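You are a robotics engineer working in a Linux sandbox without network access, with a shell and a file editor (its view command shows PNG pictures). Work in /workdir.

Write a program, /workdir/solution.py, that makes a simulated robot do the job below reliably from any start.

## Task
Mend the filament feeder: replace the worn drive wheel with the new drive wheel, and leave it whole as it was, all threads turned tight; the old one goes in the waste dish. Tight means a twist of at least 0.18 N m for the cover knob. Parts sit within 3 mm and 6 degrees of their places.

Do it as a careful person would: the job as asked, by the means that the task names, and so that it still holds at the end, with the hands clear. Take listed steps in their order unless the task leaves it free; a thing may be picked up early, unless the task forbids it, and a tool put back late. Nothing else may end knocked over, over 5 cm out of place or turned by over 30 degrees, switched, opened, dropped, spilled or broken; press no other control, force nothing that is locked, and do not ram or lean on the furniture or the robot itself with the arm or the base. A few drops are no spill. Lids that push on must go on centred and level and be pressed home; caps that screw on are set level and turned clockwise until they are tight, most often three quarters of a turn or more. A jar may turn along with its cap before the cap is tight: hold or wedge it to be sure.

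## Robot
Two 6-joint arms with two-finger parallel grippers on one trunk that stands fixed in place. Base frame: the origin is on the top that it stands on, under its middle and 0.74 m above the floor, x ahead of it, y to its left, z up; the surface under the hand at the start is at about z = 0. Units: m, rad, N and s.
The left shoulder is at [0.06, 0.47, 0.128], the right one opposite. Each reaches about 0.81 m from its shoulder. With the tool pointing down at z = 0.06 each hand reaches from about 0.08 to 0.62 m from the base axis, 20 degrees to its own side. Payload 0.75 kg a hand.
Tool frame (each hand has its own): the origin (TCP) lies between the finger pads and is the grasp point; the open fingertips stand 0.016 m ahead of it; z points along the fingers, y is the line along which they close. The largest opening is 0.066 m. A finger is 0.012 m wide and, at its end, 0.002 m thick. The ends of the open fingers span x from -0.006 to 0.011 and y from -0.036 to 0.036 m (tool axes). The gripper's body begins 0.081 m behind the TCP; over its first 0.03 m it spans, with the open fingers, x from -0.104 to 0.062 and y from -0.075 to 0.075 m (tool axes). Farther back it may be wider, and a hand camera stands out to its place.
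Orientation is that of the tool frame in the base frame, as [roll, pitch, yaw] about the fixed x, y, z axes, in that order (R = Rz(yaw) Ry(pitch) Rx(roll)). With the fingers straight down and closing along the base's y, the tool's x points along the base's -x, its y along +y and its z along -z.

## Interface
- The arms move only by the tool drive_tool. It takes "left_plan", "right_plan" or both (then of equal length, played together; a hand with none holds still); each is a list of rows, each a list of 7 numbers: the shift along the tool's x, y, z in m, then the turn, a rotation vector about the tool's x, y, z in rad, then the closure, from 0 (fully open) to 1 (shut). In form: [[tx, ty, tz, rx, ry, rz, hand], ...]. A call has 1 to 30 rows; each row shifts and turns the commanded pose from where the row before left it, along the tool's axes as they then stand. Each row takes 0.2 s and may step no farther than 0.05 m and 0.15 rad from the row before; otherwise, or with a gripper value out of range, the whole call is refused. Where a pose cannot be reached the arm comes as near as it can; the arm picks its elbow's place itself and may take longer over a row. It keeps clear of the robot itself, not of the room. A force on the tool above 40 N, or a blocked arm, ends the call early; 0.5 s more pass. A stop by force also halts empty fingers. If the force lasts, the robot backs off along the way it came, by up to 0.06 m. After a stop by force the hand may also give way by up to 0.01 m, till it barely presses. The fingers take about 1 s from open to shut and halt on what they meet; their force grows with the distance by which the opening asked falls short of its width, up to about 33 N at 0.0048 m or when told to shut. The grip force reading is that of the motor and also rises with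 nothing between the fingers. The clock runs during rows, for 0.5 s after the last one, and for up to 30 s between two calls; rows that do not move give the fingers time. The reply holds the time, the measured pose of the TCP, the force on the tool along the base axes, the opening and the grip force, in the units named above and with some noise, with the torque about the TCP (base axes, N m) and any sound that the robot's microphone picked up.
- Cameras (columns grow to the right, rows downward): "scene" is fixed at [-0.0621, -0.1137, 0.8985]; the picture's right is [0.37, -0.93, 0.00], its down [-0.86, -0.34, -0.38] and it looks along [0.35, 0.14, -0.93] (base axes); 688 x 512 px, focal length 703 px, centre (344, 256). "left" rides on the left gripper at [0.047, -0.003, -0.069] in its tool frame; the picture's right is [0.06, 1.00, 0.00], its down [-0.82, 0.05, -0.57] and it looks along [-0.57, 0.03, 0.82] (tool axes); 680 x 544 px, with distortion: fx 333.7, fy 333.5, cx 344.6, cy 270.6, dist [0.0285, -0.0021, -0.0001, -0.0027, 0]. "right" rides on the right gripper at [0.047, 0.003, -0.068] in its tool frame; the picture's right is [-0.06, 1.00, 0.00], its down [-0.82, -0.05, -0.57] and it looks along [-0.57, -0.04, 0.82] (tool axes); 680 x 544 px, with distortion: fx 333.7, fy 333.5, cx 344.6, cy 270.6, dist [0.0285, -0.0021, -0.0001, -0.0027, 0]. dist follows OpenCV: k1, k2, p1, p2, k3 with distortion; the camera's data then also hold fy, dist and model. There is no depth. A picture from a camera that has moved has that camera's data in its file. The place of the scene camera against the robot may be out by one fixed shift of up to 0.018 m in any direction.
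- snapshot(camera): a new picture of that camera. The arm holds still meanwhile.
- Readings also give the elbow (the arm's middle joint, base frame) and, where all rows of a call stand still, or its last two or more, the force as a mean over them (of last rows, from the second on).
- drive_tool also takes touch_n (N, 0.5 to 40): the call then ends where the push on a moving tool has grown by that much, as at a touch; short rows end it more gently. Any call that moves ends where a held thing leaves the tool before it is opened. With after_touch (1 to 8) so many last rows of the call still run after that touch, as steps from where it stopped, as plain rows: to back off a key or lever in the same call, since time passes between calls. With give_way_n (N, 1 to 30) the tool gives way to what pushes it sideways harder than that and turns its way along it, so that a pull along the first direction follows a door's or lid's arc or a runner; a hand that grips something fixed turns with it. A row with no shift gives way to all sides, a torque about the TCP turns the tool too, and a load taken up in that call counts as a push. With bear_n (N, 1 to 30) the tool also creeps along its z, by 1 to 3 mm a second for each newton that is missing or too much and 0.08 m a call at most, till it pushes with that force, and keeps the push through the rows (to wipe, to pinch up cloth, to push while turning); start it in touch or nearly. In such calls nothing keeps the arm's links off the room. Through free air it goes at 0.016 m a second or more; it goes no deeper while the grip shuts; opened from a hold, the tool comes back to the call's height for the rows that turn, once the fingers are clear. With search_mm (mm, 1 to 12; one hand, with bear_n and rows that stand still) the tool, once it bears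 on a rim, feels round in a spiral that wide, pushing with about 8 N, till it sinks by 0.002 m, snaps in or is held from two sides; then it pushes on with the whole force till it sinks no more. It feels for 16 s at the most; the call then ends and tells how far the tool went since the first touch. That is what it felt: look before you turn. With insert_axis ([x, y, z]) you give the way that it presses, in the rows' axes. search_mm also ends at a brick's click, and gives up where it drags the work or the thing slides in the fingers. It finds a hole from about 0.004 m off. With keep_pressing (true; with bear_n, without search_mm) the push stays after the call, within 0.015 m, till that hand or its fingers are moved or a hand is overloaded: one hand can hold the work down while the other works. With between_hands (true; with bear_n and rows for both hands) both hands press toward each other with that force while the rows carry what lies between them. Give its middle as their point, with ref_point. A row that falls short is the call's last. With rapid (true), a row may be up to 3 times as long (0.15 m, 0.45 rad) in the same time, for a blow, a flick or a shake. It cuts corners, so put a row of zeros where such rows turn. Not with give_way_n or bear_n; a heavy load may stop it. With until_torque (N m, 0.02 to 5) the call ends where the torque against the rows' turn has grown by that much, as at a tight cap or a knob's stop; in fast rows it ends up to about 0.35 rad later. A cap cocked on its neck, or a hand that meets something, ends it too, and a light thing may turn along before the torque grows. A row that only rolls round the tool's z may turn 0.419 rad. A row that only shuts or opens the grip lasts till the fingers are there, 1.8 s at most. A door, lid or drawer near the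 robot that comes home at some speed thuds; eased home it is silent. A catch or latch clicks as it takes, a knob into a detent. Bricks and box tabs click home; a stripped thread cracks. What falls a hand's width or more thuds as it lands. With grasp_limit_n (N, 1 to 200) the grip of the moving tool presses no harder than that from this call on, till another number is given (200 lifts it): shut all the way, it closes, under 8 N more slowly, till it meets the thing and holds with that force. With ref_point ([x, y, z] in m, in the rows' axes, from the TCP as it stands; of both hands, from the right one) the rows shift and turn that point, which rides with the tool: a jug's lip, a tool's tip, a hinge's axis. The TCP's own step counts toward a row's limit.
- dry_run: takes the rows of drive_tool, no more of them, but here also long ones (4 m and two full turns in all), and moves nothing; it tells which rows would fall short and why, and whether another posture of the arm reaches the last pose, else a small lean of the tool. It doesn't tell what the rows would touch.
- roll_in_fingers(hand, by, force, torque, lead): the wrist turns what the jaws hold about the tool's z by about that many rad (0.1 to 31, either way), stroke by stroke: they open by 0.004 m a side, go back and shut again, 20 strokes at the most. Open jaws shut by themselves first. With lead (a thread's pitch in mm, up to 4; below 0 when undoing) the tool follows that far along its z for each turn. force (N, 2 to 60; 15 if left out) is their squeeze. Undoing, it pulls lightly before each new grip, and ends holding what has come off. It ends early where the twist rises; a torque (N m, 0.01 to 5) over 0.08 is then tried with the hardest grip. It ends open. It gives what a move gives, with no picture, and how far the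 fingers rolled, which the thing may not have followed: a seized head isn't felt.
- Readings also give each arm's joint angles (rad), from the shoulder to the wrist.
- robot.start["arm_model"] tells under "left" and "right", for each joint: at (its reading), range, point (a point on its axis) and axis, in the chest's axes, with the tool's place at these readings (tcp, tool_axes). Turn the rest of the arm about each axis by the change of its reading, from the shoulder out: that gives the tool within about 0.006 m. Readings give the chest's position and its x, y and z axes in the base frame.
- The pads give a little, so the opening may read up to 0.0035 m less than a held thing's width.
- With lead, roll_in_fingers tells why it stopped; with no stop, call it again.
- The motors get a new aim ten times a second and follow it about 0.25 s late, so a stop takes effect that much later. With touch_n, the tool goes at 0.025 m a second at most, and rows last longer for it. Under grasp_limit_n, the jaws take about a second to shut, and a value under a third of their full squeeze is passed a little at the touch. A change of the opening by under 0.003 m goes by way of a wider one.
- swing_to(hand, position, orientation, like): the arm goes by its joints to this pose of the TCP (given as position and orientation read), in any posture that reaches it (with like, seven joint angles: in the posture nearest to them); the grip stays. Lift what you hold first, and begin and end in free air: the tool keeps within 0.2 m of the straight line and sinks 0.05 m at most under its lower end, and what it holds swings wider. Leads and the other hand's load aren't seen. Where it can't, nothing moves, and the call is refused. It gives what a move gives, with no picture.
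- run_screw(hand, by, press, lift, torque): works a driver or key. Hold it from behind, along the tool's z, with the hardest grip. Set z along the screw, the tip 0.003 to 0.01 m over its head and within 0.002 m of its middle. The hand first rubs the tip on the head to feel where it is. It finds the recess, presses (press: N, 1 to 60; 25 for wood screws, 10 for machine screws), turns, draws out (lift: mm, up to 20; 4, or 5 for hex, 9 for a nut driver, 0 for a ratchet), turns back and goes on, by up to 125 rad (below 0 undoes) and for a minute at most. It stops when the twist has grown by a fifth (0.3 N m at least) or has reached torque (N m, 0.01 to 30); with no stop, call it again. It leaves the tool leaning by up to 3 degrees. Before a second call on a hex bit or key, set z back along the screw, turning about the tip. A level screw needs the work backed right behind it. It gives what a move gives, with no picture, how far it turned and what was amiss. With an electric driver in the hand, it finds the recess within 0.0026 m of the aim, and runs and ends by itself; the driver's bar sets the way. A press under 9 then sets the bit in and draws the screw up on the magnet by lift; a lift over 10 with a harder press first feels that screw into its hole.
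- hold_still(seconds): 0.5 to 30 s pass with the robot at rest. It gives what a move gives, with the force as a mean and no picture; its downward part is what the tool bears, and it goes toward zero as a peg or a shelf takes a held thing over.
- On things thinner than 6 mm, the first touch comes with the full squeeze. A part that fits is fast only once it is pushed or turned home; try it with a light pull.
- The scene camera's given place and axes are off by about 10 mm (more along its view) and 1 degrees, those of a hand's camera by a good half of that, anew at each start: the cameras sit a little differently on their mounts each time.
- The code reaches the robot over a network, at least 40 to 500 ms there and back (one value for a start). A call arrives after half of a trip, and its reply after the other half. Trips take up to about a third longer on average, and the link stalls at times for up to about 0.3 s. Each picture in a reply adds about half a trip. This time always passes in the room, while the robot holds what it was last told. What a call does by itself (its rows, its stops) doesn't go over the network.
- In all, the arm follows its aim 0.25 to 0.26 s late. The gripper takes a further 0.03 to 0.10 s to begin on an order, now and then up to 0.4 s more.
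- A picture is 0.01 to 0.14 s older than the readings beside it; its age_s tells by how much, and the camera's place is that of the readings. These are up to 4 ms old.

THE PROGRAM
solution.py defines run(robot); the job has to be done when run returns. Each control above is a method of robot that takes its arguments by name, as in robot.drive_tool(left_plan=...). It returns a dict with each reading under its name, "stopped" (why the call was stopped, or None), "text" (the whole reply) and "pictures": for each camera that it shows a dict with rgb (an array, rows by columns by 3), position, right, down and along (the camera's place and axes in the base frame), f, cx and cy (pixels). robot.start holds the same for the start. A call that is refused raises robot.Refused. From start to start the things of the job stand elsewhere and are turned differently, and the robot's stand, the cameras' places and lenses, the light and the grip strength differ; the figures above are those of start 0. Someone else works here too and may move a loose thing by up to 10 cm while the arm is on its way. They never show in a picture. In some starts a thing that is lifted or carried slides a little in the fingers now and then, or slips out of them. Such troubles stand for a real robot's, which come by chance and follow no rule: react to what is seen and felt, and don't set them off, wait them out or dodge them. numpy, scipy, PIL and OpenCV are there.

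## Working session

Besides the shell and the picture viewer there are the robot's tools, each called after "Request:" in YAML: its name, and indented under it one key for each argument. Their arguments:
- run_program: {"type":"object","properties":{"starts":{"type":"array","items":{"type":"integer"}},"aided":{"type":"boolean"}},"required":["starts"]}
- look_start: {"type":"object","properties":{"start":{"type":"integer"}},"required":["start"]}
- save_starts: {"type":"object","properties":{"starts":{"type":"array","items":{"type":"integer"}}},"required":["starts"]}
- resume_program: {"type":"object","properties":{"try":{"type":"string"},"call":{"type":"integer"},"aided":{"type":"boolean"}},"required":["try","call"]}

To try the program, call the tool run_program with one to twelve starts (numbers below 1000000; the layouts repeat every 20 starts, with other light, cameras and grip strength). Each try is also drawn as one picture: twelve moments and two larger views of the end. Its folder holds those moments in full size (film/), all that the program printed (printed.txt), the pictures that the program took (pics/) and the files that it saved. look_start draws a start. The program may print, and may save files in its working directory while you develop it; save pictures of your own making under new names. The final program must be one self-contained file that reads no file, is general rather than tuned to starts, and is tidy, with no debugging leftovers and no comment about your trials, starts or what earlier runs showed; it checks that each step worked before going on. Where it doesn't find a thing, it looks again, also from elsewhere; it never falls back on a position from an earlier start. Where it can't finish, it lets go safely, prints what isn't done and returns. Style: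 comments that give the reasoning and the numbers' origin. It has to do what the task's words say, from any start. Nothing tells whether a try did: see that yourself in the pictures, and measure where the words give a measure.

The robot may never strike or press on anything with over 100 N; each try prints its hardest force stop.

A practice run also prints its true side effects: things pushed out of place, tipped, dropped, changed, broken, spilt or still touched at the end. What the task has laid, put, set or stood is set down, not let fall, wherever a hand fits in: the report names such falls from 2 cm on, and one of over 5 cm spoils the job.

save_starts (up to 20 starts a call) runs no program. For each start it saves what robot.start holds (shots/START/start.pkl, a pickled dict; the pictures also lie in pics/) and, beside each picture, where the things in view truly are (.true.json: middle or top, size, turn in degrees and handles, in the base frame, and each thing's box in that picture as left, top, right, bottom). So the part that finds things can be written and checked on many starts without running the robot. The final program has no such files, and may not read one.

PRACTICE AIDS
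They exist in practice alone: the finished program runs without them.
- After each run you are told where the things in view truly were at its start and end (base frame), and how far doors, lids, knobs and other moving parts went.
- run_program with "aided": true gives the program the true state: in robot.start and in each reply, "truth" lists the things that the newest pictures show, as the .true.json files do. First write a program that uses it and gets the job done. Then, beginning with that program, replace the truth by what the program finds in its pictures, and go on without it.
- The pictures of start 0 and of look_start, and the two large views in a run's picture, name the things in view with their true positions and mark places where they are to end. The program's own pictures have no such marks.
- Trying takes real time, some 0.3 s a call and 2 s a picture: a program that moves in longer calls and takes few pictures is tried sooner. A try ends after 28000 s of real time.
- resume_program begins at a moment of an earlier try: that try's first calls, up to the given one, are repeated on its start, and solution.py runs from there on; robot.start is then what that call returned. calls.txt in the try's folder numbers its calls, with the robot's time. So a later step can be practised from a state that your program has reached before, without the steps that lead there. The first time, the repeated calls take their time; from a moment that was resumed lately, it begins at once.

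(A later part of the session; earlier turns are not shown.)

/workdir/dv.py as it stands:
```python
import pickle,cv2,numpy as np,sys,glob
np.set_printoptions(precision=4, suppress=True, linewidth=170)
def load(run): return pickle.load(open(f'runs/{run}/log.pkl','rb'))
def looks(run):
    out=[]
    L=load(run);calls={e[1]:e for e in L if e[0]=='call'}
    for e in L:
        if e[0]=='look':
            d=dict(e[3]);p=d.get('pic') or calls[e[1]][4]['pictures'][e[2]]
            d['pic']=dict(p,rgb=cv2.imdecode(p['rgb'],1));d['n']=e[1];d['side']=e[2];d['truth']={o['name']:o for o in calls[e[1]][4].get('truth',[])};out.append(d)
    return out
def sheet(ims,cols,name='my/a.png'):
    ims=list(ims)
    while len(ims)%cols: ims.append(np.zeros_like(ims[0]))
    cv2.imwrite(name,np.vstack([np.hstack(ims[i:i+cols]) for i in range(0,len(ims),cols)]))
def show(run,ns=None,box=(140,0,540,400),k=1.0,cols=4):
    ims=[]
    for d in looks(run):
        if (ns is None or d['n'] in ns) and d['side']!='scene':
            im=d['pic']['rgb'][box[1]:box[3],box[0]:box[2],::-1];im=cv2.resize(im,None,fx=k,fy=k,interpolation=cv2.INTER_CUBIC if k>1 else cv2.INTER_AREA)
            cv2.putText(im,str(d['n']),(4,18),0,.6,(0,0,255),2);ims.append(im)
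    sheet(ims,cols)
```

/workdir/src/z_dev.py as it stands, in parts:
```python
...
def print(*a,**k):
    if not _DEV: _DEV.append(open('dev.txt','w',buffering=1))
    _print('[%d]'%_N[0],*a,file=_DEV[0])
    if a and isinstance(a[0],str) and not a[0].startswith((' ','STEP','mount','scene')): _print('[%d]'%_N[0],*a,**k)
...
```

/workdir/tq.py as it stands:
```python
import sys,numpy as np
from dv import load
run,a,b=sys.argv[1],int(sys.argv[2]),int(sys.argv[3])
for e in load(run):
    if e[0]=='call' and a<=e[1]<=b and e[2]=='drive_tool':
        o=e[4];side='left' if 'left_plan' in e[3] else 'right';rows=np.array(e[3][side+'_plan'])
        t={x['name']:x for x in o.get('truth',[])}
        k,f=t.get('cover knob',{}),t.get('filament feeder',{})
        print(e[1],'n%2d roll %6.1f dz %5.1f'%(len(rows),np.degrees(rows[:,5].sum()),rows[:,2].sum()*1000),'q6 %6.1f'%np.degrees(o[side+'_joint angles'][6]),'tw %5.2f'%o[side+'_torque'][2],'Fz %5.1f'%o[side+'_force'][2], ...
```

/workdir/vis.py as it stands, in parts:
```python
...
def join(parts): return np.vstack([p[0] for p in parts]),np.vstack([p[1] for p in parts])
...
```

```bash
cd /workdir && python3 tq.py 034_start318 404 445; echo; python3 tq.py 034_start307 405 431; echo;  python3 tq.py 034_start300 440 475
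```

```text
404 n 2 roll   -1.4 dz  23.5 q6  -78.1 tw -0.03 Fz   5.0 w 0.0387 g 0.1 knob-feeder -86.0 feeder 109.0 
405 n 2 roll    0.0 dz   0.0 q6  -78.2 tw  0.00 Fz   3.2 w 0.0257 g 32.8 knob-feeder -86.0 feeder 109.0 
406 n30 roll  180.0 dz   0.0 q6  101.3 tw  0.05 Fz  -0.2 w 0.0257 g 33.1 knob-feeder -265.0 feeder 109.0 
407 n 2 roll    0.0 dz   0.0 q6  101.3 tw -0.03 Fz  -1.4 w 0.0387 g 0.0 knob-feeder -265.0 feeder 109.0 
408 n 9 roll -180.0 dz   0.0 q6  -77.7 tw  0.00 Fz  -0.7 w 0.0387 g 0.1 knob-feeder -265.0 feeder 109.0 
410 n 2 roll   -1.5 dz -22.8 q6  -79.1 tw -0.03 Fz  -3.6 w 0.0387 g 0.0 knob-feeder -265.0 feeder 109.0 
411 n 2 roll    0.0 dz   0.0 q6  -79.5 tw -0.01 Fz  -2.4 w 0.0257 g 33.7 knob-feeder -265.0 feeder 110.0 
412 n30 roll  180.0 dz   0.0 q6  -72.5 tw -0.14 Fz   0.0 w 0.0257 g 33.1 knob-feeder -271.0 feeder 109.0 stopped in row 3 (right hand): the torque grew by the amount
413 n 2 roll    0.0 dz   0.0 q6  -73.1 tw -0.03 Fz  -0.7 w 0.0387 g 0.1 knob-feeder -271.0 feeder 109.0 
415 n 2 roll    0.0 dz   0.0 q6  -73.3 tw -0.03 Fz  -0.3 w 0.0257 g 33.3 knob-feeder -271.0 feeder 109.0 
416 n 2 roll   -1.0 dz   9.7 q6  -73.7 tw -0.14 Fz  13.4 w 0.0257 g 32.8 knob-feeder -270.0 feeder 109.0 
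417 n13 roll   17.2 dz   0.0 q6  -57.9 tw  0.15 Fz   2.9 w 0.0254 g 32.8 knob-feeder -280.0 feeder 109.0 
418 n 2 roll   -0.0 dz  -9.5 q6  -57.2 tw -0.04 Fz   4.0 w 0.0251 g 33.1 knob-feeder -280.0 feeder 109.0 
419 n 2 roll    0.0 dz   0.0 q6  -57.2 tw  0.00 Fz   1.5 w 0.0381 g 0.0 knob-feeder -280.0 feeder 109.0 
420 n 3 roll  -36.0 dz   0.0 q6  -93.0 tw  0.00 Fz  -3.1 w 0.0381 g 0.0 knob-feeder -280.0 feeder 109.0 
422 n 3 roll   -6.7 dz   7.2 q6  -99.7 tw -0.02 Fz  -3.5 w 0.0381 g 0.0 knob-feeder -280.0 feeder 109.0 
423 n 2 roll    0.0 dz -12.1 q6  -99.7 tw  0.01 Fz  -2.6 w 0.0381 g 0.0 knob-feeder -280.0 feeder 109.0 
424 n 2 roll    0.0 dz   0.0 q6  -99.7 tw  0.01 Fz   1.5 w 0.0257 g 32.8 knob-feeder -280.0 feeder 109.0 
425 n 2 roll   -0.1 dz  11.8 q6  -99.8 tw -0.02 Fz   7.7 w 0.0257 g 33.0 knob-feeder -280.0 feeder 109.0 
426 n13 roll   17.2 dz   0.0 q6  -83.7 tw  0.18 Fz   5.3 w 0.0254 g 33.7 knob-feeder -287.0 feeder 109.0 
427 n 2 roll    0.1 dz  -9.4 q6  -83.3 tw  0.11 Fz  -0.3 w 0.0254 g 33.2 knob-feeder -287.0 feeder 109.0 
428 n 2 roll    0.0 dz   0.0 q6  -83.2 tw -0.01 Fz  -1.7 w 0.0384 g 0.1 knob-feeder -287.0 feeder 109.0 
430 n 3 roll  -10.1 dz   7.8 q6  -92.6 tw -0.05 Fz  -0.7 w 0.0384 g 0.0 knob-feeder -287.0 feeder 109.0 
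431 n 2 roll    0.0 dz   0.0 q6  -92.8 tw  0.05 Fz   0.7 w 0.0260 g 32.7 knob-feeder -286.0 feeder 109.0 
432 n 2 roll    0.0 dz   1.3 q6  -92.8 tw  0.01 Fz  12.1 w 0.0257 g 33.1 knob-feeder -286.0 feeder 109.0 
433 n13 roll   17.2 dz   0.0 q6  -77.1 tw  0.28 Fz  10.2 w 0.0251 g 32.8 knob-feeder -287.0 feeder 109.0 
434 n 2 roll    0.1 dz  -9.6 q6  -76.9 tw  0.18 Fz  -0.6 w 0.0251 g 33.0 knob-feeder -287.0 feeder 109.0 
435 n 2 roll    0.0 dz   0.0 q6  -76.1 tw  0.06 Fz   0.0 w 0.0381 g 0.1 knob-feeder -287.0 feeder 109.0 
437 n 4 roll  -16.4 dz   6.3 q6  -91.9 tw -0.01 Fz   0.5 w 0.0381 g 0.1 knob-feeder -287.0 feeder 109.0 
438 n 2 roll    0.0 dz   0.0 q6  -92.1 tw -0.02 Fz   1.6 w 0.0257 g 32.8 knob-feeder -287.0 feeder 109.0 
439 n 2 roll    0.0 dz   1.5 q6  -92.1 tw -0.01 Fz  11.8 w 0.0257 g 32.4 knob-feeder -287.0 feeder 109.0 
440 n13 roll   17.2 dz   0.0 q6  -76.2 tw  0.30 Fz   4.0 w 0.0251 g 32.7 knob-feeder -288.0 feeder 109.0 
441 n 2 roll    0.0 dz  -9.3 q6  -76.0 tw  0.21 Fz   3.3 w 0.0251 g 33.3 knob-feeder -288.0 feeder 109.0 
442 n 2 roll    0.0 dz   0.0 q6  -75.1 tw  0.05 Fz  -1.1 w 0.0381 g 0.2 knob-feeder -288.0 feeder 109.0 
444 n 4 roll  -16.6 dz   8.1 q6  -91.2 tw -0.02 Fz  -2.4 w 0.0381 g 0.0 knob-feeder -288.0 feeder 109.0 
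445 n 2 roll    0.0 dz   0.0 q6  -91.2 tw  0.01 Fz  -0.3 w 0.0257 g 32.8 knob-feeder -288.0 feeder 109.0 

405 n 9 roll -180.0 dz   0.0 q6 -108.4 tw -0.01 Fz   0.4 w 0.0385 g 0.1 knob-feeder -127.0 feeder 116.0 
407 n 2 roll    0.0 dz   0.0 q6 -108.4 tw -0.02 Fz   0.2 w 0.0256 g 32.7 knob-feeder -128.0 feeder 116.0 
408 n30 roll  180.0 dz   0.0 q6   71.3 tw  0.11 Fz  -0.3 w 0.0256 g 33.1 knob-feeder 52.0 feeder 116.0 
409 n 2 roll    0.0 dz   0.0 q6   71.3 tw  0.00 Fz  -0.6 w 0.0385 g 0.1 knob-feeder 52.0 feeder 116.0 
410 n 9 roll -180.0 dz   0.0 q6 -107.9 tw -0.04 Fz   1.1 w 0.0385 g 0.1 knob-feeder 52.0 feeder 116.0 
412 n 2 roll    0.0 dz   0.0 q6 -108.4 tw -0.02 Fz   0.0 w 0.0256 g 33.2 knob-feeder 52.0 feeder 116.0 
413 n30 roll  180.0 dz   0.0 q6  -96.0 tw -0.08 Fz   0.2 w 0.0256 g 32.7 knob-feeder 39.0 feeder 116.0 stopped in row 3 (right hand): the torque grew by the amount
414 n 2 roll    0.0 dz   0.0 q6  -96.5 tw  0.03 Fz   0.4 w 0.0385 g 0.1 knob-feeder 39.0 feeder 116.0 
416 n 2 roll    2.2 dz  -2.3 q6  -94.6 tw  0.01 Fz  -2.9 w 0.0385 g 0.1 knob-feeder 39.0 feeder 116.0 
417 n 2 roll    0.0 dz   0.0 q6  -94.6 tw  0.03 Fz   0.2 w 0.0256 g 33.3 knob-feeder 39.0 feeder 116.0 
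418 n 2 roll    0.0 dz  20.1 q6  -94.7 tw  0.07 Fz  19.9 w 0.0256 g 33.1 knob-feeder 39.0 feeder 116.0 
419 n13 roll   17.2 dz   0.0 q6  -79.1 tw  0.36 Fz  16.0 w 0.0256 g 32.9 knob-feeder 25.0 feeder 116.0 
420 n 2 roll   -0.2 dz -18.5 q6  -78.8 tw  0.31 Fz   0.0 w 0.0256 g 33.8 knob-feeder 25.0 feeder 116.0 
421 n 2 roll    0.0 dz   0.0 q6  -77.4 tw  0.00 Fz  -2.2 w 0.0387 g 0.0 knob-feeder 24.0 feeder 116.0 
422 n 3 roll  -36.0 dz   0.0 q6 -113.1 tw  0.00 Fz   0.2 w 0.0387 g 0.1 knob-feeder 24.0 feeder 116.0 
424 n 2 roll    0.0 dz   0.0 q6 -113.7 tw  0.01 Fz   2.7 w 0.0253 g 32.9 knob-feeder 25.0 feeder 116.0 
425 n 2 roll   -0.3 dz  18.8 q6 -113.9 tw  0.07 Fz  20.0 w 0.0252 g 32.7 knob-feeder 24.0 feeder 116.0 
426 n13 roll   17.2 dz   0.0 q6 -110.7 tw -0.09 Fz   2.9 w 0.0253 g 32.8 knob-feeder 22.0 feeder 116.0 stopped in row 4 (right hand): the torque grew by the amount
427 n 2 roll   -0.0 dz   0.0 q6 -110.8 tw -0.02 Fz   2.6 w 0.0253 g 33.0 knob-feeder 22.0 feeder 116.0 
428 n 2 roll    0.0 dz   0.0 q6 -111.2 tw -0.01 Fz  -0.4 w 0.0382 g 0.0 knob-feeder 22.0 feeder 116.0 
430 n 3 roll   -0.4 dz -52.3 q6 -111.2 tw -0.05 Fz  -5.7 w 0.0382 g 0.1 knob-feeder 22.0 feeder 116.0 
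431 n21 roll  132.9 dz -27.8 q6  -51.8 tw  0.00 Fz  -3.6 w 0.0382 g 0.2 knob-feeder 22.0 feeder 116.0 

440 n30 roll  180.0 dz   0.0 q6  -98.6 tw  0.03 Fz   0.1 w 0.0252 g 33.1 knob-feeder -127.0 feeder 60.0 
441 n 2 roll    0.0 dz   0.0 q6  -98.9 tw  0.05 Fz  -0.9 w 0.0381 g 0.0 knob-feeder -127.0 feeder 60.0 
442 n 9 roll -180.0 dz   0.0 q6   80.6 tw -0.06 Fz   2.0 w 0.0381 g 0.0 knob-feeder -127.0 feeder 60.0 
444 n 2 roll   -2.0 dz -13.3 q6   83.1 tw -0.01 Fz   1.5 w 0.0381 g 0.0 knob-feeder -127.0 feeder 60.0 
445 n 2 roll    1.1 dz   9.5 q6   82.5 tw  0.04 Fz   2.1 w 0.0381 g 0.1 knob-feeder -127.0 feeder 60.0 
446 n 2 roll    0.0 dz   0.0 q6   82.3 tw  0.01 Fz   0.7 w 0.0252 g 32.8 knob-feeder -127.0 feeder 60.0 
447 n30 roll  180.0 dz   0.0 q6   31.4 tw -0.20 Fz   2.4 w 0.0252 g 33.1 knob-feeder -173.0 feeder 56.0 stopped in row 9 (left hand): the torque grew by the amount 
448 n 2 roll    0.0 dz   0.0 q6   32.4 tw  0.00 Fz   1.3 w 0.0381 g 0.0 knob-feeder -173.0 feeder 56.0 
449 n 3 roll  -36.0 dz   0.0 q6   67.8 tw -0.05 Fz  -0.4 w 0.0381 g 0.0 knob-feeder -173.0 feeder 56.0 
451 n 2 roll    0.0 dz   0.0 q6   68.2 tw -0.06 Fz  -0.6 w 0.0255 g 33.0 knob-feeder -173.0 feeder 56.0 
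452 n 2 roll   -0.4 dz  18.5 q6   68.2 tw -0.12 Fz  18.4 w 0.0255 g 33.2 knob-feeder -173.0 feeder 56.0 
453 n13 roll   17.2 dz   0.0 q6   52.8 tw  0.27 Fz  14.8 w 0.0252 g 33.2 knob-feeder -179.0 feeder 56.0 
454 n 2 roll   -0.1 dz -16.6 q6   52.4 tw  0.08 Fz  -2.2 w 0.0252 g 33.4 knob-feeder -179.0 feeder 56.0 
455 n 2 roll    0.0 dz   0.0 q6   51.9 tw  0.04 Fz   1.1 w 0.0381 g 0.0 knob-feeder -179.0 feeder 56.0 
456 n 3 roll  -36.0 dz   0.0 q6   87.3 tw  0.00 Fz   1.6 w 0.0381 g 0.0 knob-feeder -179.0 feeder 56.0 
458 n 3 roll  -11.0 dz   4.1 q6   98.7 tw -0.03 Fz  -2.8 w 0.0381 g 0.0 knob-feeder -179.0 feeder 56.0 
459 n 2 roll    0.2 dz -21.6 q6   98.9 tw -0.03 Fz  -5.6 w 0.0381 g 0.1 knob-feeder -179.0 feeder 56.0 
460 n 2 roll    0.0 dz   0.0 q6   98.9 tw -0.02 Fz  -1.7 w 0.0259 g 32.6 knob-feeder -180.0 feeder 56.0 
461 n 2 roll   -0.2 dz  28.0 q6   98.9 tw  0.03 Fz  17.5 w 0.0259 g 32.5 knob-feeder -180.0 feeder 56.0 
462 n13 roll   17.2 dz   0.0 q6   83.1 tw  0.25 Fz  11.4 w 0.0252 g 32.7 knob-feeder -182.0 feeder 56.0 
463 n 2 roll   -0.1 dz -17.3 q6   82.9 tw  0.21 Fz   0.7 w 0.0252 g 32.7 knob-feeder -182.0 feeder 56.0 
464 n 2 roll    0.0 dz   0.0 q6   82.0 tw  0.00 Fz   0.7 w 0.0381 g 0.1 knob-feeder -182.0 feeder 56.0 
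466 n 4 roll  -12.9 dz   7.3 q6   94.7 tw  0.00 Fz  -2.4 w 0.0381 g 0.1 knob-feeder -182.0 feeder 56.0 
467 n 2 roll   -1.0 dz -10.5 q6   95.5 tw -0.03 Fz  -3.0 w 0.0381 g 0.2 knob-feeder -182.0 feeder 56.0 
468 n 2 roll    0.1 dz   5.0 q6   95.7 tw -0.02 Fz   1.9 w 0.0381 g 0.0 knob-feeder -182.0 feeder 56.0 
469 n 2 roll    0.0 dz   0.0 q6   95.7 tw  0.00 Fz  -0.1 w 0.0259 g 32.6 knob-feeder -182.0 feeder 56.0 
470 n 2 roll    0.0 dz  16.9 q6   95.7 tw  0.04 Fz  19.1 w 0.0259 g 32.9 knob-feeder -182.0 feeder 56.0 
471 n13 roll   17.2 dz   0.0 q6   79.6 tw  0.23 Fz  16.1 w 0.0252 g 32.9 knob-feeder -183.0 feeder 56.0 
472 n 2 roll   -0.3 dz -17.1 q6   79.2 tw  0.03 Fz   1.9 w 0.0252 g 33.0 knob-feeder -182.0 feeder 55.0 
473 n 2 roll    0.0 dz   0.0 q6   78.8 tw  0.03 Fz   0.2 w 0.0392 g 0.1 knob-feeder -182.0 feeder 55.0 
475 n 4 roll  -15.2 dz   6.3 q6   93.9 tw  0.00 Fz  -3.4 w 0.0392 g 0.1 knob-feeder -182.0 feeder 55.0 
```

```bash
cd /workdir && cat > an8.py <<'EOF'
import sys,glob,numpy as np
from dv import load
from scipy.spatial.transform import Rotation
rows=[]
for r in sorted(glob.glob('runs/034*')):
    pts=[]
    for e in load(r[5:]):
        if e[0]=='call' and e[2]=='drive_tool':
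            o=e[4];side='left' if 'left_plan' in e[3] else 'right'
            w=o[side+'_gripper_width'];t={x['name']:x for x in o.get('truth',[])}
            if o[side+'_grasp_force']>20 and .0235<w<.027 and 'cover knob' in t:
                R=Rotation.from_euler('xyz',o[side+'_orientation']).as_matrix()
                h=np.degrees(np.arctan2(-R[0,1],R[1,1]))
                pts.append(((h-t['cover knob']['yaw'])%180,w*1000))
    pts=np.array(pts);b={}
    for a,w in pts: b.setdefault(int(round(a/3)*3)%180,[]).append(w)
    print(r[-3:],' '.join(f'{k}:{np.median(v):.1f}' for k,v in sorted(b.items())))
    rows.append(pts)
P=np.vstack(rows)
for per in (15,18,20,22.5,25.7,30,36,45,60):
    A=np.c_[np.ones(len(P)),np.cos(2*np.pi*P[:,0]/per),np.sin(2*np.pi*P[:,0]/per)]
    x,res,*_=np.linalg.lstsq(A,P[:,1],rcond=None);print(per,x.round(3),np.sqrt(res/len(P)).round(3))
EOF
python3 an8.py
```

```text
300 6:25.5 9:25.5 78:25.2 81:25.2 105:25.2 114:25.4 117:25.5 135:25.2 138:25.2 150:25.9 153:25.9
301 42:25.2 45:25.2 132:25.2 135:25.2 147:25.8 150:25.8
302 6:25.6 39:25.3 42:25.0 75:25.0 78:25.3 81:25.3 150:25.9 153:25.9 171:25.6
303 6:25.7 9:25.7 42:25.1 45:25.1 48:25.1 78:25.1 81:25.2 135:25.1 138:25.1 147:25.7 150:25.7 153:25.7 171:25.4 174:24.8
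307 6:25.6 9:25.6 39:25.3 42:25.0 45:25.0 75:25.0 78:25.2
308 6:25.5 9:25.5 12:25.5 42:25.2 45:25.2 48:25.2 75:25.2 78:25.2 81:25.2 111:25.5 114:25.5 117:25.5 120:25.5 150:25.9 153:25.9 156:25.9
310 45:25.1 48:25.1 75:25.1 81:25.3 117:25.7
311 36:25.4 42:25.2 45:25.2 75:25.2 78:25.2 81:25.2 150:25.9 153:25.9
312 6:25.5 12:25.3 42:25.0 45:25.0 114:25.7 147:25.7 150:25.7
313 9:25.6 45:25.2 48:25.2 78:25.2 81:25.2 150:25.6 153:25.6
316 9:25.5 15:25.2 42:25.2 45:25.2 99:25.5 111:25.5 114:25.8
318 42:25.1 45:25.1 75:25.1 78:25.1 108:25.2 114:25.7 117:25.7 135:25.1 141:25.4 150:25.7 153:25.7
15 [25.422 -0.102  0.013] [0.279]
18 [25.284 -0.105  0.093] [0.284]
20 [25.418 -0.259 -0.168] [0.19]
22.5 [25.401 -0.067 -0.031] [0.282]
25.7 [25.41   0.003  0.065] [0.284]
30 [25.475  0.344  0.003] [0.116]
36 [25.306  0.037  0.095] [0.285]
45 [25.452 -0.281  0.217] [0.128]
60 [25.398 -0.017  0.035] [0.286]
```

```bash
cd /workdir; awk -F'[][]' '$2>=143 && $2<=172' runs/034_start313/dev.txt | cut -c1-150; echo; awk -F'[][]' '$2>=222 && $2<=302' runs/034_start316/dev.txt | cut -c1-150
```

```text
[143]   in hand cover 0.94 [ 0.   -0.1  -0.27  0.    0.19 -0.19]
[143]   feeder False 0.81 [-0.05 -0.    0.5  -0.01  0.02  0.27]
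[144]   pulled [-1.  -0.4  9.8 -0.  -0.   1. ] 0.0512 [-0.2, -0.6, -6.4]
[145]   in hand cover 0.94 [ 0.   -0.01  0.01 -0.03 -0.02 -0.01]
[145]   feeder False 0.84 [-0.27 -0.03  0.34 -0.02  0.05  0.22]
[145]   offset [-0.65  0.34  9.22] [ 0.17 -0.02] -0.2
[146]   pulled [-0.4   0.2  29.3   1.16 -2.71 -3.  ] 0.0512 [-0.7, -1.2, -6.4]
[147]   in hand cover 0.96 [-0.01  0.01  0.   -0.01  0.01 -0.  ]
[147]   feeder False 0.86 [ 0.05 -0.05 -0.36 -0.    0.06 -0.09]
[147]   offset [ 0.15  0.06 29.1 ] [0.06 0.09] -0.4
[147] STEP cover in the hand
[148]   spot [ 0.38 -0.27  0.  ] room 0.035591684647457246 bare 1.0
[150]    > stopped in row 3 (right hand): the held thing left the tool; the commanded pose is now the measured one
[150] Trouble: the right arm stopped: stopped in row 3 (right hand): the held thing left the tool; the commanded pose is now the measured one.
[152] STEP cover astray
[154]    try 0.10 [421.02 -13.7    5.04] 0 -1 False
[154]    try 0.52 [350.32 -82.48  -0.45] 1 -4 False
[154]    try 0.69 [357.02 -87.77  91.27] 2 9 False
[154]   sight cover 0.69 [-4.26  6.63 87.27  1.6  -0.53  4.87]
[154]    try 0.10 [421.02 -13.7    5.04] 0 -1 False
[154]    try 0.52 [350.32 -82.48  -0.45] 1 -4 False
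[154]    try 0.69 [357.02 -87.77  91.27] 2 9 False
[154]    try 0.49 [422.45  -3.1   24.33] 55 7 False
[154]    try 0.48 [ 352.55 -100.74   25.6 ] 88 11 False
[154]    try 0.84 [355.83 -87.44  93.78] 23 1 False
[154]   sight cover 0.84 [ -3.88   6.5   89.75  -5.67 -22.21   4.55]
[155]   feeder True 0.63 [ 1.44  0.99  8.24  0.84 -2.66  2.02]
[155]   feeder wide 0.63 [ 1.44  0.99  8.24  0.84 -2.66  2.02]
[159]    try 0.97 [354.57 -87.22  91.63] 22 -2 False
[159]   sight cover 0.97 [-1.33  0.16 -2.16 -0.91  0.9   0.37]
[161]    try 0.96 [354.53 -86.65  92.06] 22 0 False
[161]   sight cover 0.96 [-0.03  0.59  0.43  0.18 -0.03 -0.01]
[163]    try 0.97 [354.54 -87.01  91.47] 22 -1 False
[163]   sight cover 0.97 [ 0.01 -0.37 -0.59 -0.    0.   -0.04]
[164]   grasp miss [ 0. 15.] [ 0.61  0.14  3.09 -0.15 -0.2  -0.1 ]
[165] Trouble: the fingers missed the cover.
[167] STEP cover astray
[170]    try 0.51 [358.93 -87.39  66.29] 1 2 False
[170]    try 0.94 [359.19 -88.07  82.58] 0 -9 False
[170]    try 0.95 [359.18 -88.08  82.59] 0 0 False
[170]   sight cover 0.95 [ 3.1  -0.67 -8.84  5.65 21.53 -2.79]
[171]   feeder True 0.88 [ 0.02 -0.4   0.16 -0.17  0.01 -0.35]
[171]   seated cover 0.92 [0.06 0.03 0.01] [0.01 0.07] -0.0
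[171] STEP cover on its seat

[222]   grasp miss [60.  0.] [-0.91 -1.32  0.26  0.04 -0.14 -0.15]
[223]   width 0.0165
[223] STEP new wheel in the hand
[224]    > stopped in row 7 (left hand): the held thing left the tool; the commanded pose is now the measured one
[224] Trouble: the left arm stopped: stopped in row 7 (left hand): the held thing left the tool; the commanded pose is now the measured one.
[226] STEP new wheel astray
[229]    try 0.60 [323.96 101.07   7.89] 0 -2 True
[229]    try 0.57 [325.77 105.17   9.68] 0 0 True
[229]    try 0.30 [627.31 116.96   9.24] 0 0 False
[229]    try 0.00 [331.79 175.19   7.4 ] 0 0 False
[229]    try 0.00 [239.19 -40.85  67.03] 0 0 False
[229]   sight new wheel 0.60 [-14.6  -76.37   0.49  -0.08   0.13 -30.64]
[229]    try 0.60 [323.96 101.07   7.89] 0 -2 True
[229]    try 0.57 [325.77 105.17   9.68] 0 0 True
[229]    try 0.30 [627.31 116.96   9.24] 0 0 False
[229]    try 0.00 [331.79 175.19   7.4 ] 0 0 False
[229]    try 0.00 [239.19 -40.85  67.03] 0 0 False
[229]    try 0.77 [320.03 103.7   10.12] 17 -2 True
[229]    try 0.91 [320.12 103.87  10.97] 90 -2 True
[229]    try 0.64 [619.42 113.98  11.77] 31 -1 False
[229]    try 0.20 [318.16 171.66   8.23] 88 -2 False
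[229]    try 0.00 [239.1  -40.97  71.25] 54 1 False
[229]   sight new wheel 0.91 [-15.29 -66.86  10.94  77.89 -43.76   6.72]
[233]    try 0.98 [317.92 108.27   5.14] 89 -6 True
[233]   sight new wheel 0.98 [-2.71  4.61 -5.87 -1.15 -2.08  4.22]
[235]    try 1.00 [315.99 109.56   5.86] 89 1 True
[235]   sight new wheel 1.00 [-1.7   1.2   0.65 -0.45  0.15 -1.9 ]
[237]    try 1.00 [316.04 109.27   5.47] 88 0 True
[237]   sight new wheel 1.00 [  -5.54  -13.99   -0.5  -118.96   49.58 -120.29]
[237] Trouble: a place is beyond the left arm's reach.
[239] STEP new wheel on the table
[243]    try 0.70 [319.25  99.56   8.9 ] 0 0 True
[243]    try 0.33 [ 371.79 -125.75    9.08] 0 0 False
[243]    try 0.35 [ 292.15 -232.23    9.41] 0 0 False
[243]    try 0.40 [ 600.28 -246.52   10.19] 0 1 False
[243]    try 0.68 [313.12 102.72  11.93] 0 -1 True
[243]   sight new wheel 0.70 [ 5.94 -2.85 -3.72 89.39  0.74 34.74]
[243]    try 0.70 [319.25  99.56   8.9 ] 0 0 True
[243]    try 0.33 [ 371.79 -125.75    9.08] 0 0 False
[243]    try 0.35 [ 292.15 -232.23    9.41] 0 0 False
[243]    try 0.40 [ 600.28 -246.52   10.19] 0 1 False
[243]    try 0.68 [313.12 102.72  11.93] 0 -1 True
[243]    try 0.97 [319.22 100.4    9.49] 87 -3 True
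[243]    try 0.57 [ 386.98 -148.25   11.65] 36 -1 False
[243]    try 0.85 [ 304.73 -243.93   11.43] 49 -1 False
[243]    try 0.59 [ 608.96 -251.78   14.89] 36 2 False
[243]    try 0.99 [320.03 100.34  12.12] 87 -4 True
[243]   sight new wheel 0.99 [  9.65   4.73   6.47  67.87 -25.99 159.67]
[247]    try 0.96 [318.44 109.56   7.6 ] 88 -5 True
[247]   sight new wheel 0.96 [-1.81  9.31 -4.3   1.35 -1.17  1.95]
[249]    try 0.96 [317.21 110.7    6.91] 89 -1 True
[249]   sight new wheel 0.96 [-1.31  1.17 -0.64  0.08 -1.11  0.67]
[251]    try 0.94 [317.15 111.13   7.75] 88 1 True
[251]   sight new wheel 0.94 [  -5.23  -13.43    0.78   -2.22    1.67 -178.4 ]
[252]   grasp miss [ 84. -30.] [-0.52  2.13 -2.12  0.52 -0.04 -0.12]
[253] Trouble: the fingers missed the new wheel.
[255] STEP new wheel on the table
[259]    try 0.73 [354.91  86.56   6.69] 0 -3 True
[259]    try 0.18 [498.52 143.01   9.24] 0 0 False
[259]    try 0.32 [ 371.63 -125.54    8.86] 0 -1 False
[259]    try 0.07 [332.74 101.17  15.09] 0 0 False
[259]   sight new wheel 0.73 [ 40.31 -17.63  -8.25  86.82  40.42  69.83]
[259]    try 0.73 [354.91  86.56   6.69] 0 -3 True
[259]    try 0.18 [498.52 143.01   9.24] 0 0 False
[259]    try 0.32 [ 371.63 -125.54    8.86] 0 -1 False
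[259]    try 0.07 [332.74 101.17  15.09] 0 0 False
[259]    try 0.87 [356.12  86.65   9.5 ] 87 -3 True
[259]    try 0.64 [508.91 149.72  14.44] 44 2 False
[259]    try 0.59 [ 386.46 -148.28   11.66] 36 -1 False
[259]    try 0.00 [323.4  112.98  18.12] 26 0 False
[259]   sight new wheel 0.87 [  4.36   6.78   9.8   79.44 -33.87  -3.37]
[263]    try 0.98 [351.95  89.14   7.74] 90 -2 True
[263]   sight new wheel 0.98 [-4.19  2.51 -1.4   2.   -2.2   0.25]
[265]    try 0.97 [350.54  89.79   8.02] 89 0 True
[265]   sight new wheel 0.97 [-1.44  0.66  0.23  0.08  1.02  0.24]
[267]    try 0.95 [349.88  89.73   8.08] 89 0 True
[267]   sight new wheel 0.95 [-0.68 -0.05  0.02 -0.15  0.28  0.16]
[268]   grasp miss [348. -30.] [ 0.19  0.7   2.19  0.   -0.07 -0.04]
[269]   width 0.0168
[269] STEP new wheel in the hand
[270]   spot [0.3  0.08 0.  ] room 0.036269658730488416 bare 1.0
[272]    > stopped in row 1 (left hand): the held thing left the tool; the commanded pose is now the measured one
[272] Trouble: the left arm stopped: stopped in row 1 (left hand): the held thing left the tool; the commanded pose is now the measured one.
[274] STEP new wheel astray
[277]    try 0.54 [239.63 -70.64  20.25] 0 0 True
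[277]    try 0.51 [ 698.49 -263.03    8.34] 0 -1 False
[277]    try 0.80 [380.95  84.88  10.32] 0 1 False
[277]    try 0.37 [ 371.57 -119.21    9.84] 0 0 False
[277]    try 0.21 [368.48  73.46   7.61] 0 0 False
[277]    try 0.00 [239.68 -40.8   67.03] 0 0 False
[277]   sight new wheel 0.54 [-110.67 -157.02   12.85   -0.02   -0.01   -9.45]
[277]    try 0.54 [239.63 -70.64  20.25] 0 0 True
[277]    try 0.51 [ 698.49 -263.03    8.34] 0 -1 False
[277]    try 0.80 [380.95  84.88  10.32] 0 1 False
[277]    try 0.37 [ 371.57 -119.21    9.84] 0 0 False
[277]    try 0.21 [368.48  73.46   7.61] 0 0 False
[277]    try 0.00 [239.68 -40.8   67.03] 0 0 False
[277]    try 0.60 [242.3  -68.08  25.1 ] 24 2 True
[277]    try 0.65 [ 687.02 -264.2     9.04] 30 -4 False
[277]    try 0.94 [382.5   83.71  11.19] 22 -1 False
[277]    try 0.44 [ 389.72 -139.48   11.07] 58 -2 False
[277]    try 0.28 [359.91  91.08   9.58] 67 -1 False
[277]    try 0.00 [239.56 -40.95  71.25] 54 1 False
[277]   sight new wheel 0.60 [-108.18 -151.45   18.34   23.71    3.24   -8.97]
[283]    try 0.43 [197.88 -76.5   69.05] 0 2 True
[283]    try 0.48 [254.13 -65.88  68.58] 0 1 False
[283]    try 0.46 [250.76 -68.16  67.33] 0 0 False
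[283]    try 0.43 [236.54 -56.82  70.8 ] 0 3 False
[283]    try 0.58 [247.34 -24.61  73.37] 0 6 False
[283]    try 0.40 [203.08 -61.33  21.8 ] 0 1 True
[283]    try 0.62 [210.66 -45.1   18.92] 0 -1 False
[283]    try 0.43 [201.51 -65.5   19.69] 0 -1 True
[283]    try 0.62 [200.64 -56.96  65.22] 0 -2 False
[283]    try 0.51 [224.75 -43.86  67.13] 0 0 False
[283]   sight new wheel 0.43 [  0.54 -24.29   1.65  -0.05  -0.    75.97]
[283]    try 0.43 [197.88 -76.5   69.05] 0 2 True
[283]    try 0.48 [254.13 -65.88  68.58] 0 1 False
[283]    try 0.46 [250.76 -68.16  67.33] 0 0 False
[283]    try 0.43 [236.54 -56.82  70.8 ] 0 3 False
[283]    try 0.58 [247.34 -24.61  73.37] 0 6 False
[283]    try 0.40 [203.08 -61.33  21.8 ] 0 1 True
[283]    try 0.62 [210.66 -45.1   18.92] 0 -1 False
[283]    try 0.43 [201.51 -65.5   19.69] 0 -1 True
[283]    try 0.62 [200.64 -56.96  65.22] 0 -2 False
[283]    try 0.51 [224.75 -43.86  67.13] 0 0 False
[283]    try 0.77 [195.23 -82.97  69.53] 29 -1 False
[283]    try 0.47 [248.03 -68.91  68.64] 26 -2 False
[283]    try 0.58 [249.06 -67.83  69.79] 26 -1 False
[283]    try 0.54 [247.84 -52.9   68.61] 86 -2 False
[283]    try 0.76 [247.29 -25.48  70.07] 34 -1 False
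[283]    try 0.70 [199.07 -65.33  24.77] 85 1 True
[283]    try 0.74 [205.02 -47.79  25.34] 86 2 False
[283]    try 0.69 [199.14 -65.18  24.31] 84 1 True
[283]    try 0.63 [197.57 -57.22  70.49] 23 0 False
[283]    try 0.47 [232.21 -48.89  69.3 ] 23 -1 False
[283]   sight new wheel 0.70 [  6.84  -7.83 -35.93  59.54 -59.45   1.48]
[285]    try 0.58 [252.68 -16.94  19.36] 0 -1 False
[285]    try 0.82 [219.83 -30.24  26.37] 0 6 False
[285]    try 0.69 [252.86 -66.39  21.54] 0 1 False
[285]    try 0.93 [377.64  95.36   9.6 ] 0 0 True
[285]    try 0.92 [377.68  95.33   9.58] 0 0 True
[285]    try 0.16 [485.4   -1.89   9.34] 0 0 False
[285]    try 0.59 [248.53 -12.71  67.11] 0 0 False
[285]    try 0.54 [227.98 -44.68  69.34] 0 2 False
[285]   sight new wheel 0.93 [138.1  107.4  -57.8   -0.14  -0.07 -91.26]
[285] STEP new wheel on the table
[288]    try 0.99 [381.08  86.13   8.83] 0 -1 False
[288]    try 0.28 [500.87  79.16   8.99] 0 0 False
[288]    try 0.95 [381.13  86.14   8.77] 0 -1 False
[288]   sight new wheel 0.00 False
[288]    try 0.99 [381.08  86.13   8.83] 0 -1 False
[288]    try 0.28 [500.87  79.16   8.99] 0 0 False
[288]    try 0.95 [381.13  86.14   8.77] 0 -1 False
[288]    try 1.00 [381.87  84.73   9.43] 16 -3 False
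[288]    try 0.65 [511.86  77.46  10.82] 52 -2 False
[288]    try 0.94 [381.49  85.38   9.72] 10 -3 False
[288]   sight new wheel 0.00 False
[292]    try 0.85 [380.89  86.21   9.94] 0 1 True
[292]    try 0.87 [380.82  86.32  10.32] 0 1 True
[292]    try 0.33 [504.12  88.84   8.71] 0 -1 False
[292]    try 0.54 [378.35  92.68   9.46] 0 0 True
[292]   sight new wheel 0.87 [  3.32 -15.61   0.92  -0.08  -0.19 -34.62]
[296]    try 0.96 [376.99  87.64   6.82] 0 -3 True
[296]   sight new wheel 0.96 [-3.77  1.31 -3.49 -0.03 -0.35 -0.06]
[298]    try 0.92 [375.51  88.54   7.3 ] 0 0 True
[298]   sight new wheel 0.92 [-1.43  0.88  0.48 -0.14 -0.04 -0.17]
[300]    try 0.94 [374.94  88.45   7.04] 0 0 True
[300]   sight new wheel 0.94 [-0.56 -0.12 -0.26 -0.08  0.04  1.41]
[301]   grasp miss [300.   0.] [-0.35 -0.16 -0.04 -0.15 -0.01 -0.19]
[302]   width 0.0168
[302] STEP new wheel in the hand
```

```bash
cd /workdir && python3 -c "
from dv import *
L=looks('034_start313');ns=[d['n'] for d in L if 146<=d['n']<=172];print(ns)
for d in L:
    if d['n'] in ns: print(d['n'],d['truth'].get('feeder cover'))
show('034_start313',ns,box=(40,0,640,480),k=.6,cols=4)
"
```

```text
[147, 154, 155, 159, 161, 163, 170, 171]
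147 {'name': 'feeder cover', 'centre': [0.362, -0.092, 0.111], 'size': [0.08, 0.052, 0.008], 'yaw': 68.0, 'tilt': 0, 'foot_top_z': [0.107, 0.115]}
154 {'name': 'feeder cover', 'centre': [0.358, -0.091, 0.094], 'size': [0.08, 0.052, 0.008], 'yaw': 71.0, 'tilt': 24, 'foot_top_z': [0.078, 0.109]}
155 {'name': 'feeder cover', 'centre': [0.358, -0.091, 0.094], 'size': [0.08, 0.052, 0.008], 'yaw': 71.0, 'tilt': 24, 'foot_top_z': [0.078, 0.109]}
159 {'name': 'feeder cover', 'centre': [0.358, -0.091, 0.094], 'size': [0.08, 0.052, 0.008], 'yaw': 71.0, 'tilt': 24, 'foot_top_z': [0.078, 0.109]}
161 {'name': 'feeder cover', 'centre': [0.358, -0.091, 0.094], 'size': [0.08, 0.052, 0.008], 'yaw': 71.0, 'tilt': 24, 'foot_top_z': [0.078, 0.109]}
163 {'name': 'feeder cover', 'centre': [0.358, -0.091, 0.094], 'size': [0.08, 0.052, 0.008], 'yaw': 71.0, 'tilt': 24, 'foot_top_z': [0.078, 0.109]}
170 {'name': 'feeder cover', 'centre': [0.362, -0.092, 0.082], 'size': [0.08, 0.052, 0.008], 'yaw': 68.0, 'tilt': 0, 'foot_top_z': [0.078, 0.086]}
171 {'name': 'feeder cover', 'centre': [0.362, -0.092, 0.082], 'size': [0.08, 0.052, 0.008], 'yaw': 68.0, 'tilt': 0, 'foot_top_z': [0.078, 0.086]}
```

View /workdir/my/a.png

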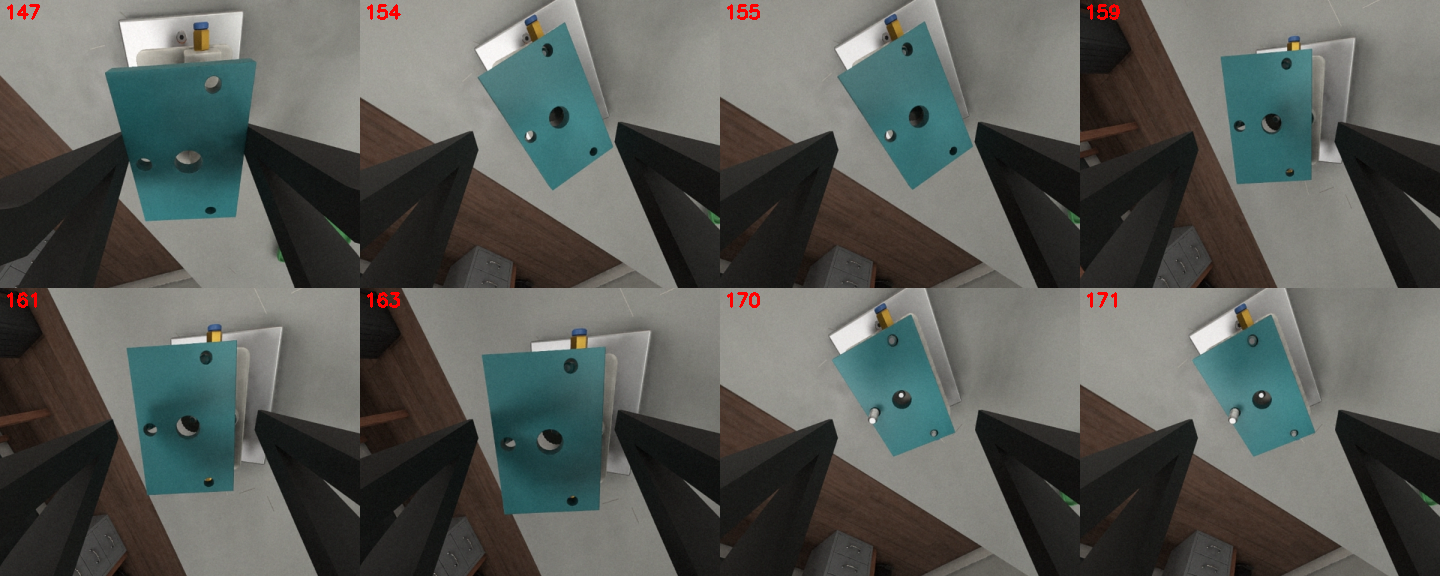

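```bash
cd /workdir && python3 -c "
from dv import *
ims=[]
for r,k in (('031_start118',8),('032_start118',4),('033_start118',4)):
    for d in looks(r)[1:k+1]:
        im=cv2.resize(d['pic']['rgb'][0:480,40:640,::-1],None,fx=.6,fy=.6,interpolation=cv2.INTER_AREA);t=d['truth'].get('worn drive wheel',{})
        cv2.putText(im,f\"{r[:3]} {d['n']}\",(4,18),0,.6,(0,0,255),2);ims.append(im);print(r,d['n'],t.get('centre'),t.get('tilt'),t.get('yaw'))
for d in looks('034_start316'):
    if d['n'] in (229,251,277,288):
        im=cv2.resize(d['pic']['rgb'][0:480,40:640,::-1],None,fx=.6,fy=.6,interpolation=cv2.INTER_AREA);cv2.putText(im,f\"316 {d['n']}\",(4,18),0,.6,(0,0,255),2);ims.append(im)
sheet(ims,4)
"; grep -vE "try" runs/031_start118/dev.txt | cut -c1-130 | head -50
```

```text
031_start118 189 [0.322, -0.024, 0.069] 90 56.0
031_start118 193 [0.322, -0.024, 0.069] 90 56.0
031_start118 195 [0.322, -0.024, 0.069] 90 56.0
031_start118 198 [0.338, -0.016, 0.069] 91 137.0
031_start118 204 [0.338, -0.016, 0.069] 92 130.0
031_start118 208 [0.338, -0.016, 0.069] 92 130.0
031_start118 210 [0.338, -0.016, 0.069] 92 130.0
031_start118 212 [0.339, -0.016, 0.069] 92 129.0
032_start118 189 [0.295, -0.001, 0.069] 90 -3.0
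032_start118 194 [0.295, -0.001, 0.069] 90 -3.0
032_start118 197 [0.295, -0.001, 0.069] 90 -3.0
032_start118 201 [0.295, -0.001, 0.069] 90 -3.0
033_start118 189 [0.303, -0.001, 0.069] 90 -153.0
033_start118 193 [0.302, 0.001, 0.069] 90 -150.0
033_start118 199 [0.302, 0.001, 0.069] 90 -150.0
033_start118 204 [0.302, 0.001, 0.069] 90 -150.0
[180] seed 2445129692 [ 0. -0.] 0.013168335250655574
[182]   in hand worn wheel 0.98 [ 0.04  0.04 -0.03 -0.15 -0.11 -0.29]
[185] next worn wheel astray
[185] STEP worn wheel astray
[189]   sight worn wheel 0.83 [-21.43   8.36  16.99   0.07   0.04 -70.44]
[189]   sight worn wheel 0.97 [ 24.39 -11.51  53.53  61.39  61.41  14.89]
[193]   sight worn wheel 0.89 [  12.26   -8.55   -2.74   15.32   17.07 -176.87]
[195]   sight worn wheel 0.93 [ -15.55   10.25    1.16   11.45   19.48 -176.13]
[198]   sight worn wheel 0.55 [-9.13  0.67 -1.18 -0.82 -1.09 -4.  ]
[198] Trouble: the worn wheel is not where it was.
[200] next worn wheel astray
[200] STEP worn wheel astray
[204]   sight worn wheel 0.76 [-20.92   9.84 -51.68 -63.55 -63.35 -19.  ]
[204]   sight worn wheel 0.85 [ 50.91  -1.65  51.38  94.35   4.54 -67.71]
[208]   sight worn wheel 0.85 [-1.01  0.64  2.24  0.21  0.02  0.52]
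[210]   sight worn wheel 0.88 [ 0.44 -0.4   0.16  0.02  0.13 -0.12]
[212]   sight worn wheel 0.90 [ 0.45  0.09  0.12  0.32  0.55 -0.05]
[213]   grasp miss [ 96. -30.] [ 5.73 -0.61 10.79  0.89 -0.68 -0.82]
[214] Trouble: the fingers missed the worn wheel.
[216] next worn wheel astray
[216] STEP worn wheel astray
[220]   sight worn wheel 0.79 [-55.94   0.81 -54.61 -95.71 -26.74  86.01]
[220]   sight worn wheel 0.87 [-1.72  3.74  0.95 16.42  7.12  2.71]
[224]   sight worn wheel 0.45 [-20.44  22.42   0.49   3.89   4.37   1.08]
[224] Trouble: the worn wheel is not where it was.
[226] next worn wheel on the table
[226] STEP worn wheel on the table
[230]   sight worn wheel 0.71 [ 89.04  67.72 -16.62 -18.07  -1.45 -38.6 ]
[230]   sight worn wheel 1.00 [ 94.1   72.01  -8.3   49.47 -65.22 -21.7 ]
[230] next worn wheel on the table
[230] STEP worn wheel on the table
[233]   sight worn wheel 0.69 [-10.36   2.79  -6.09 -90.03  25.73  52.69]
[233]   sight worn wheel 0.94 [ 0.87  2.97  4.12 79.13 61.57 -5.91]
[233] Trouble: a place is beyond the left arm's reach.
[235] next worn wheel on the table
[235] STEP worn wheel on the table
[238]   sight worn wheel 0.68 [ -10.43   -0.38   -7.58 -104.28  -59.55  123.59]
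[238]   sight worn wheel 0.83 [ -13.87   -4.62   -0.24   15.74  -21.18 -175.89]
[238] Trouble: a place is beyond the left arm's reach.
[240] next worn wheel on the table
[240] STEP worn wheel on the table
[243]   sight worn wheel 0.77 [  8.2   -0.5  -12.22  58.99 -65.1    9.32]
[243]   sight worn wheel 0.77 [ 0.06  0.06  0.    0.22 -0.22 -0.  ]
[247]   sight worn wheel 0.63 [ 0.32  2.1   1.35 -0.04 -0.07  0.35]
[247] Trouble: the worn wheel is not where it was.
[249] next worn wheel on the table
[249] STEP worn wheel on the table
[253]   sight worn wheel 0.66 [-0.85  0.58  1.47  0.16 -0.14 -1.41]
[253]   sight worn wheel 0.74 [  4.39  -6.43   7.91 -72.66 -46.86  10.06]
[257]   sight worn wheel 0.68 [ 5.32  5.88 -2.44  0.11 -3.63  5.82]
```

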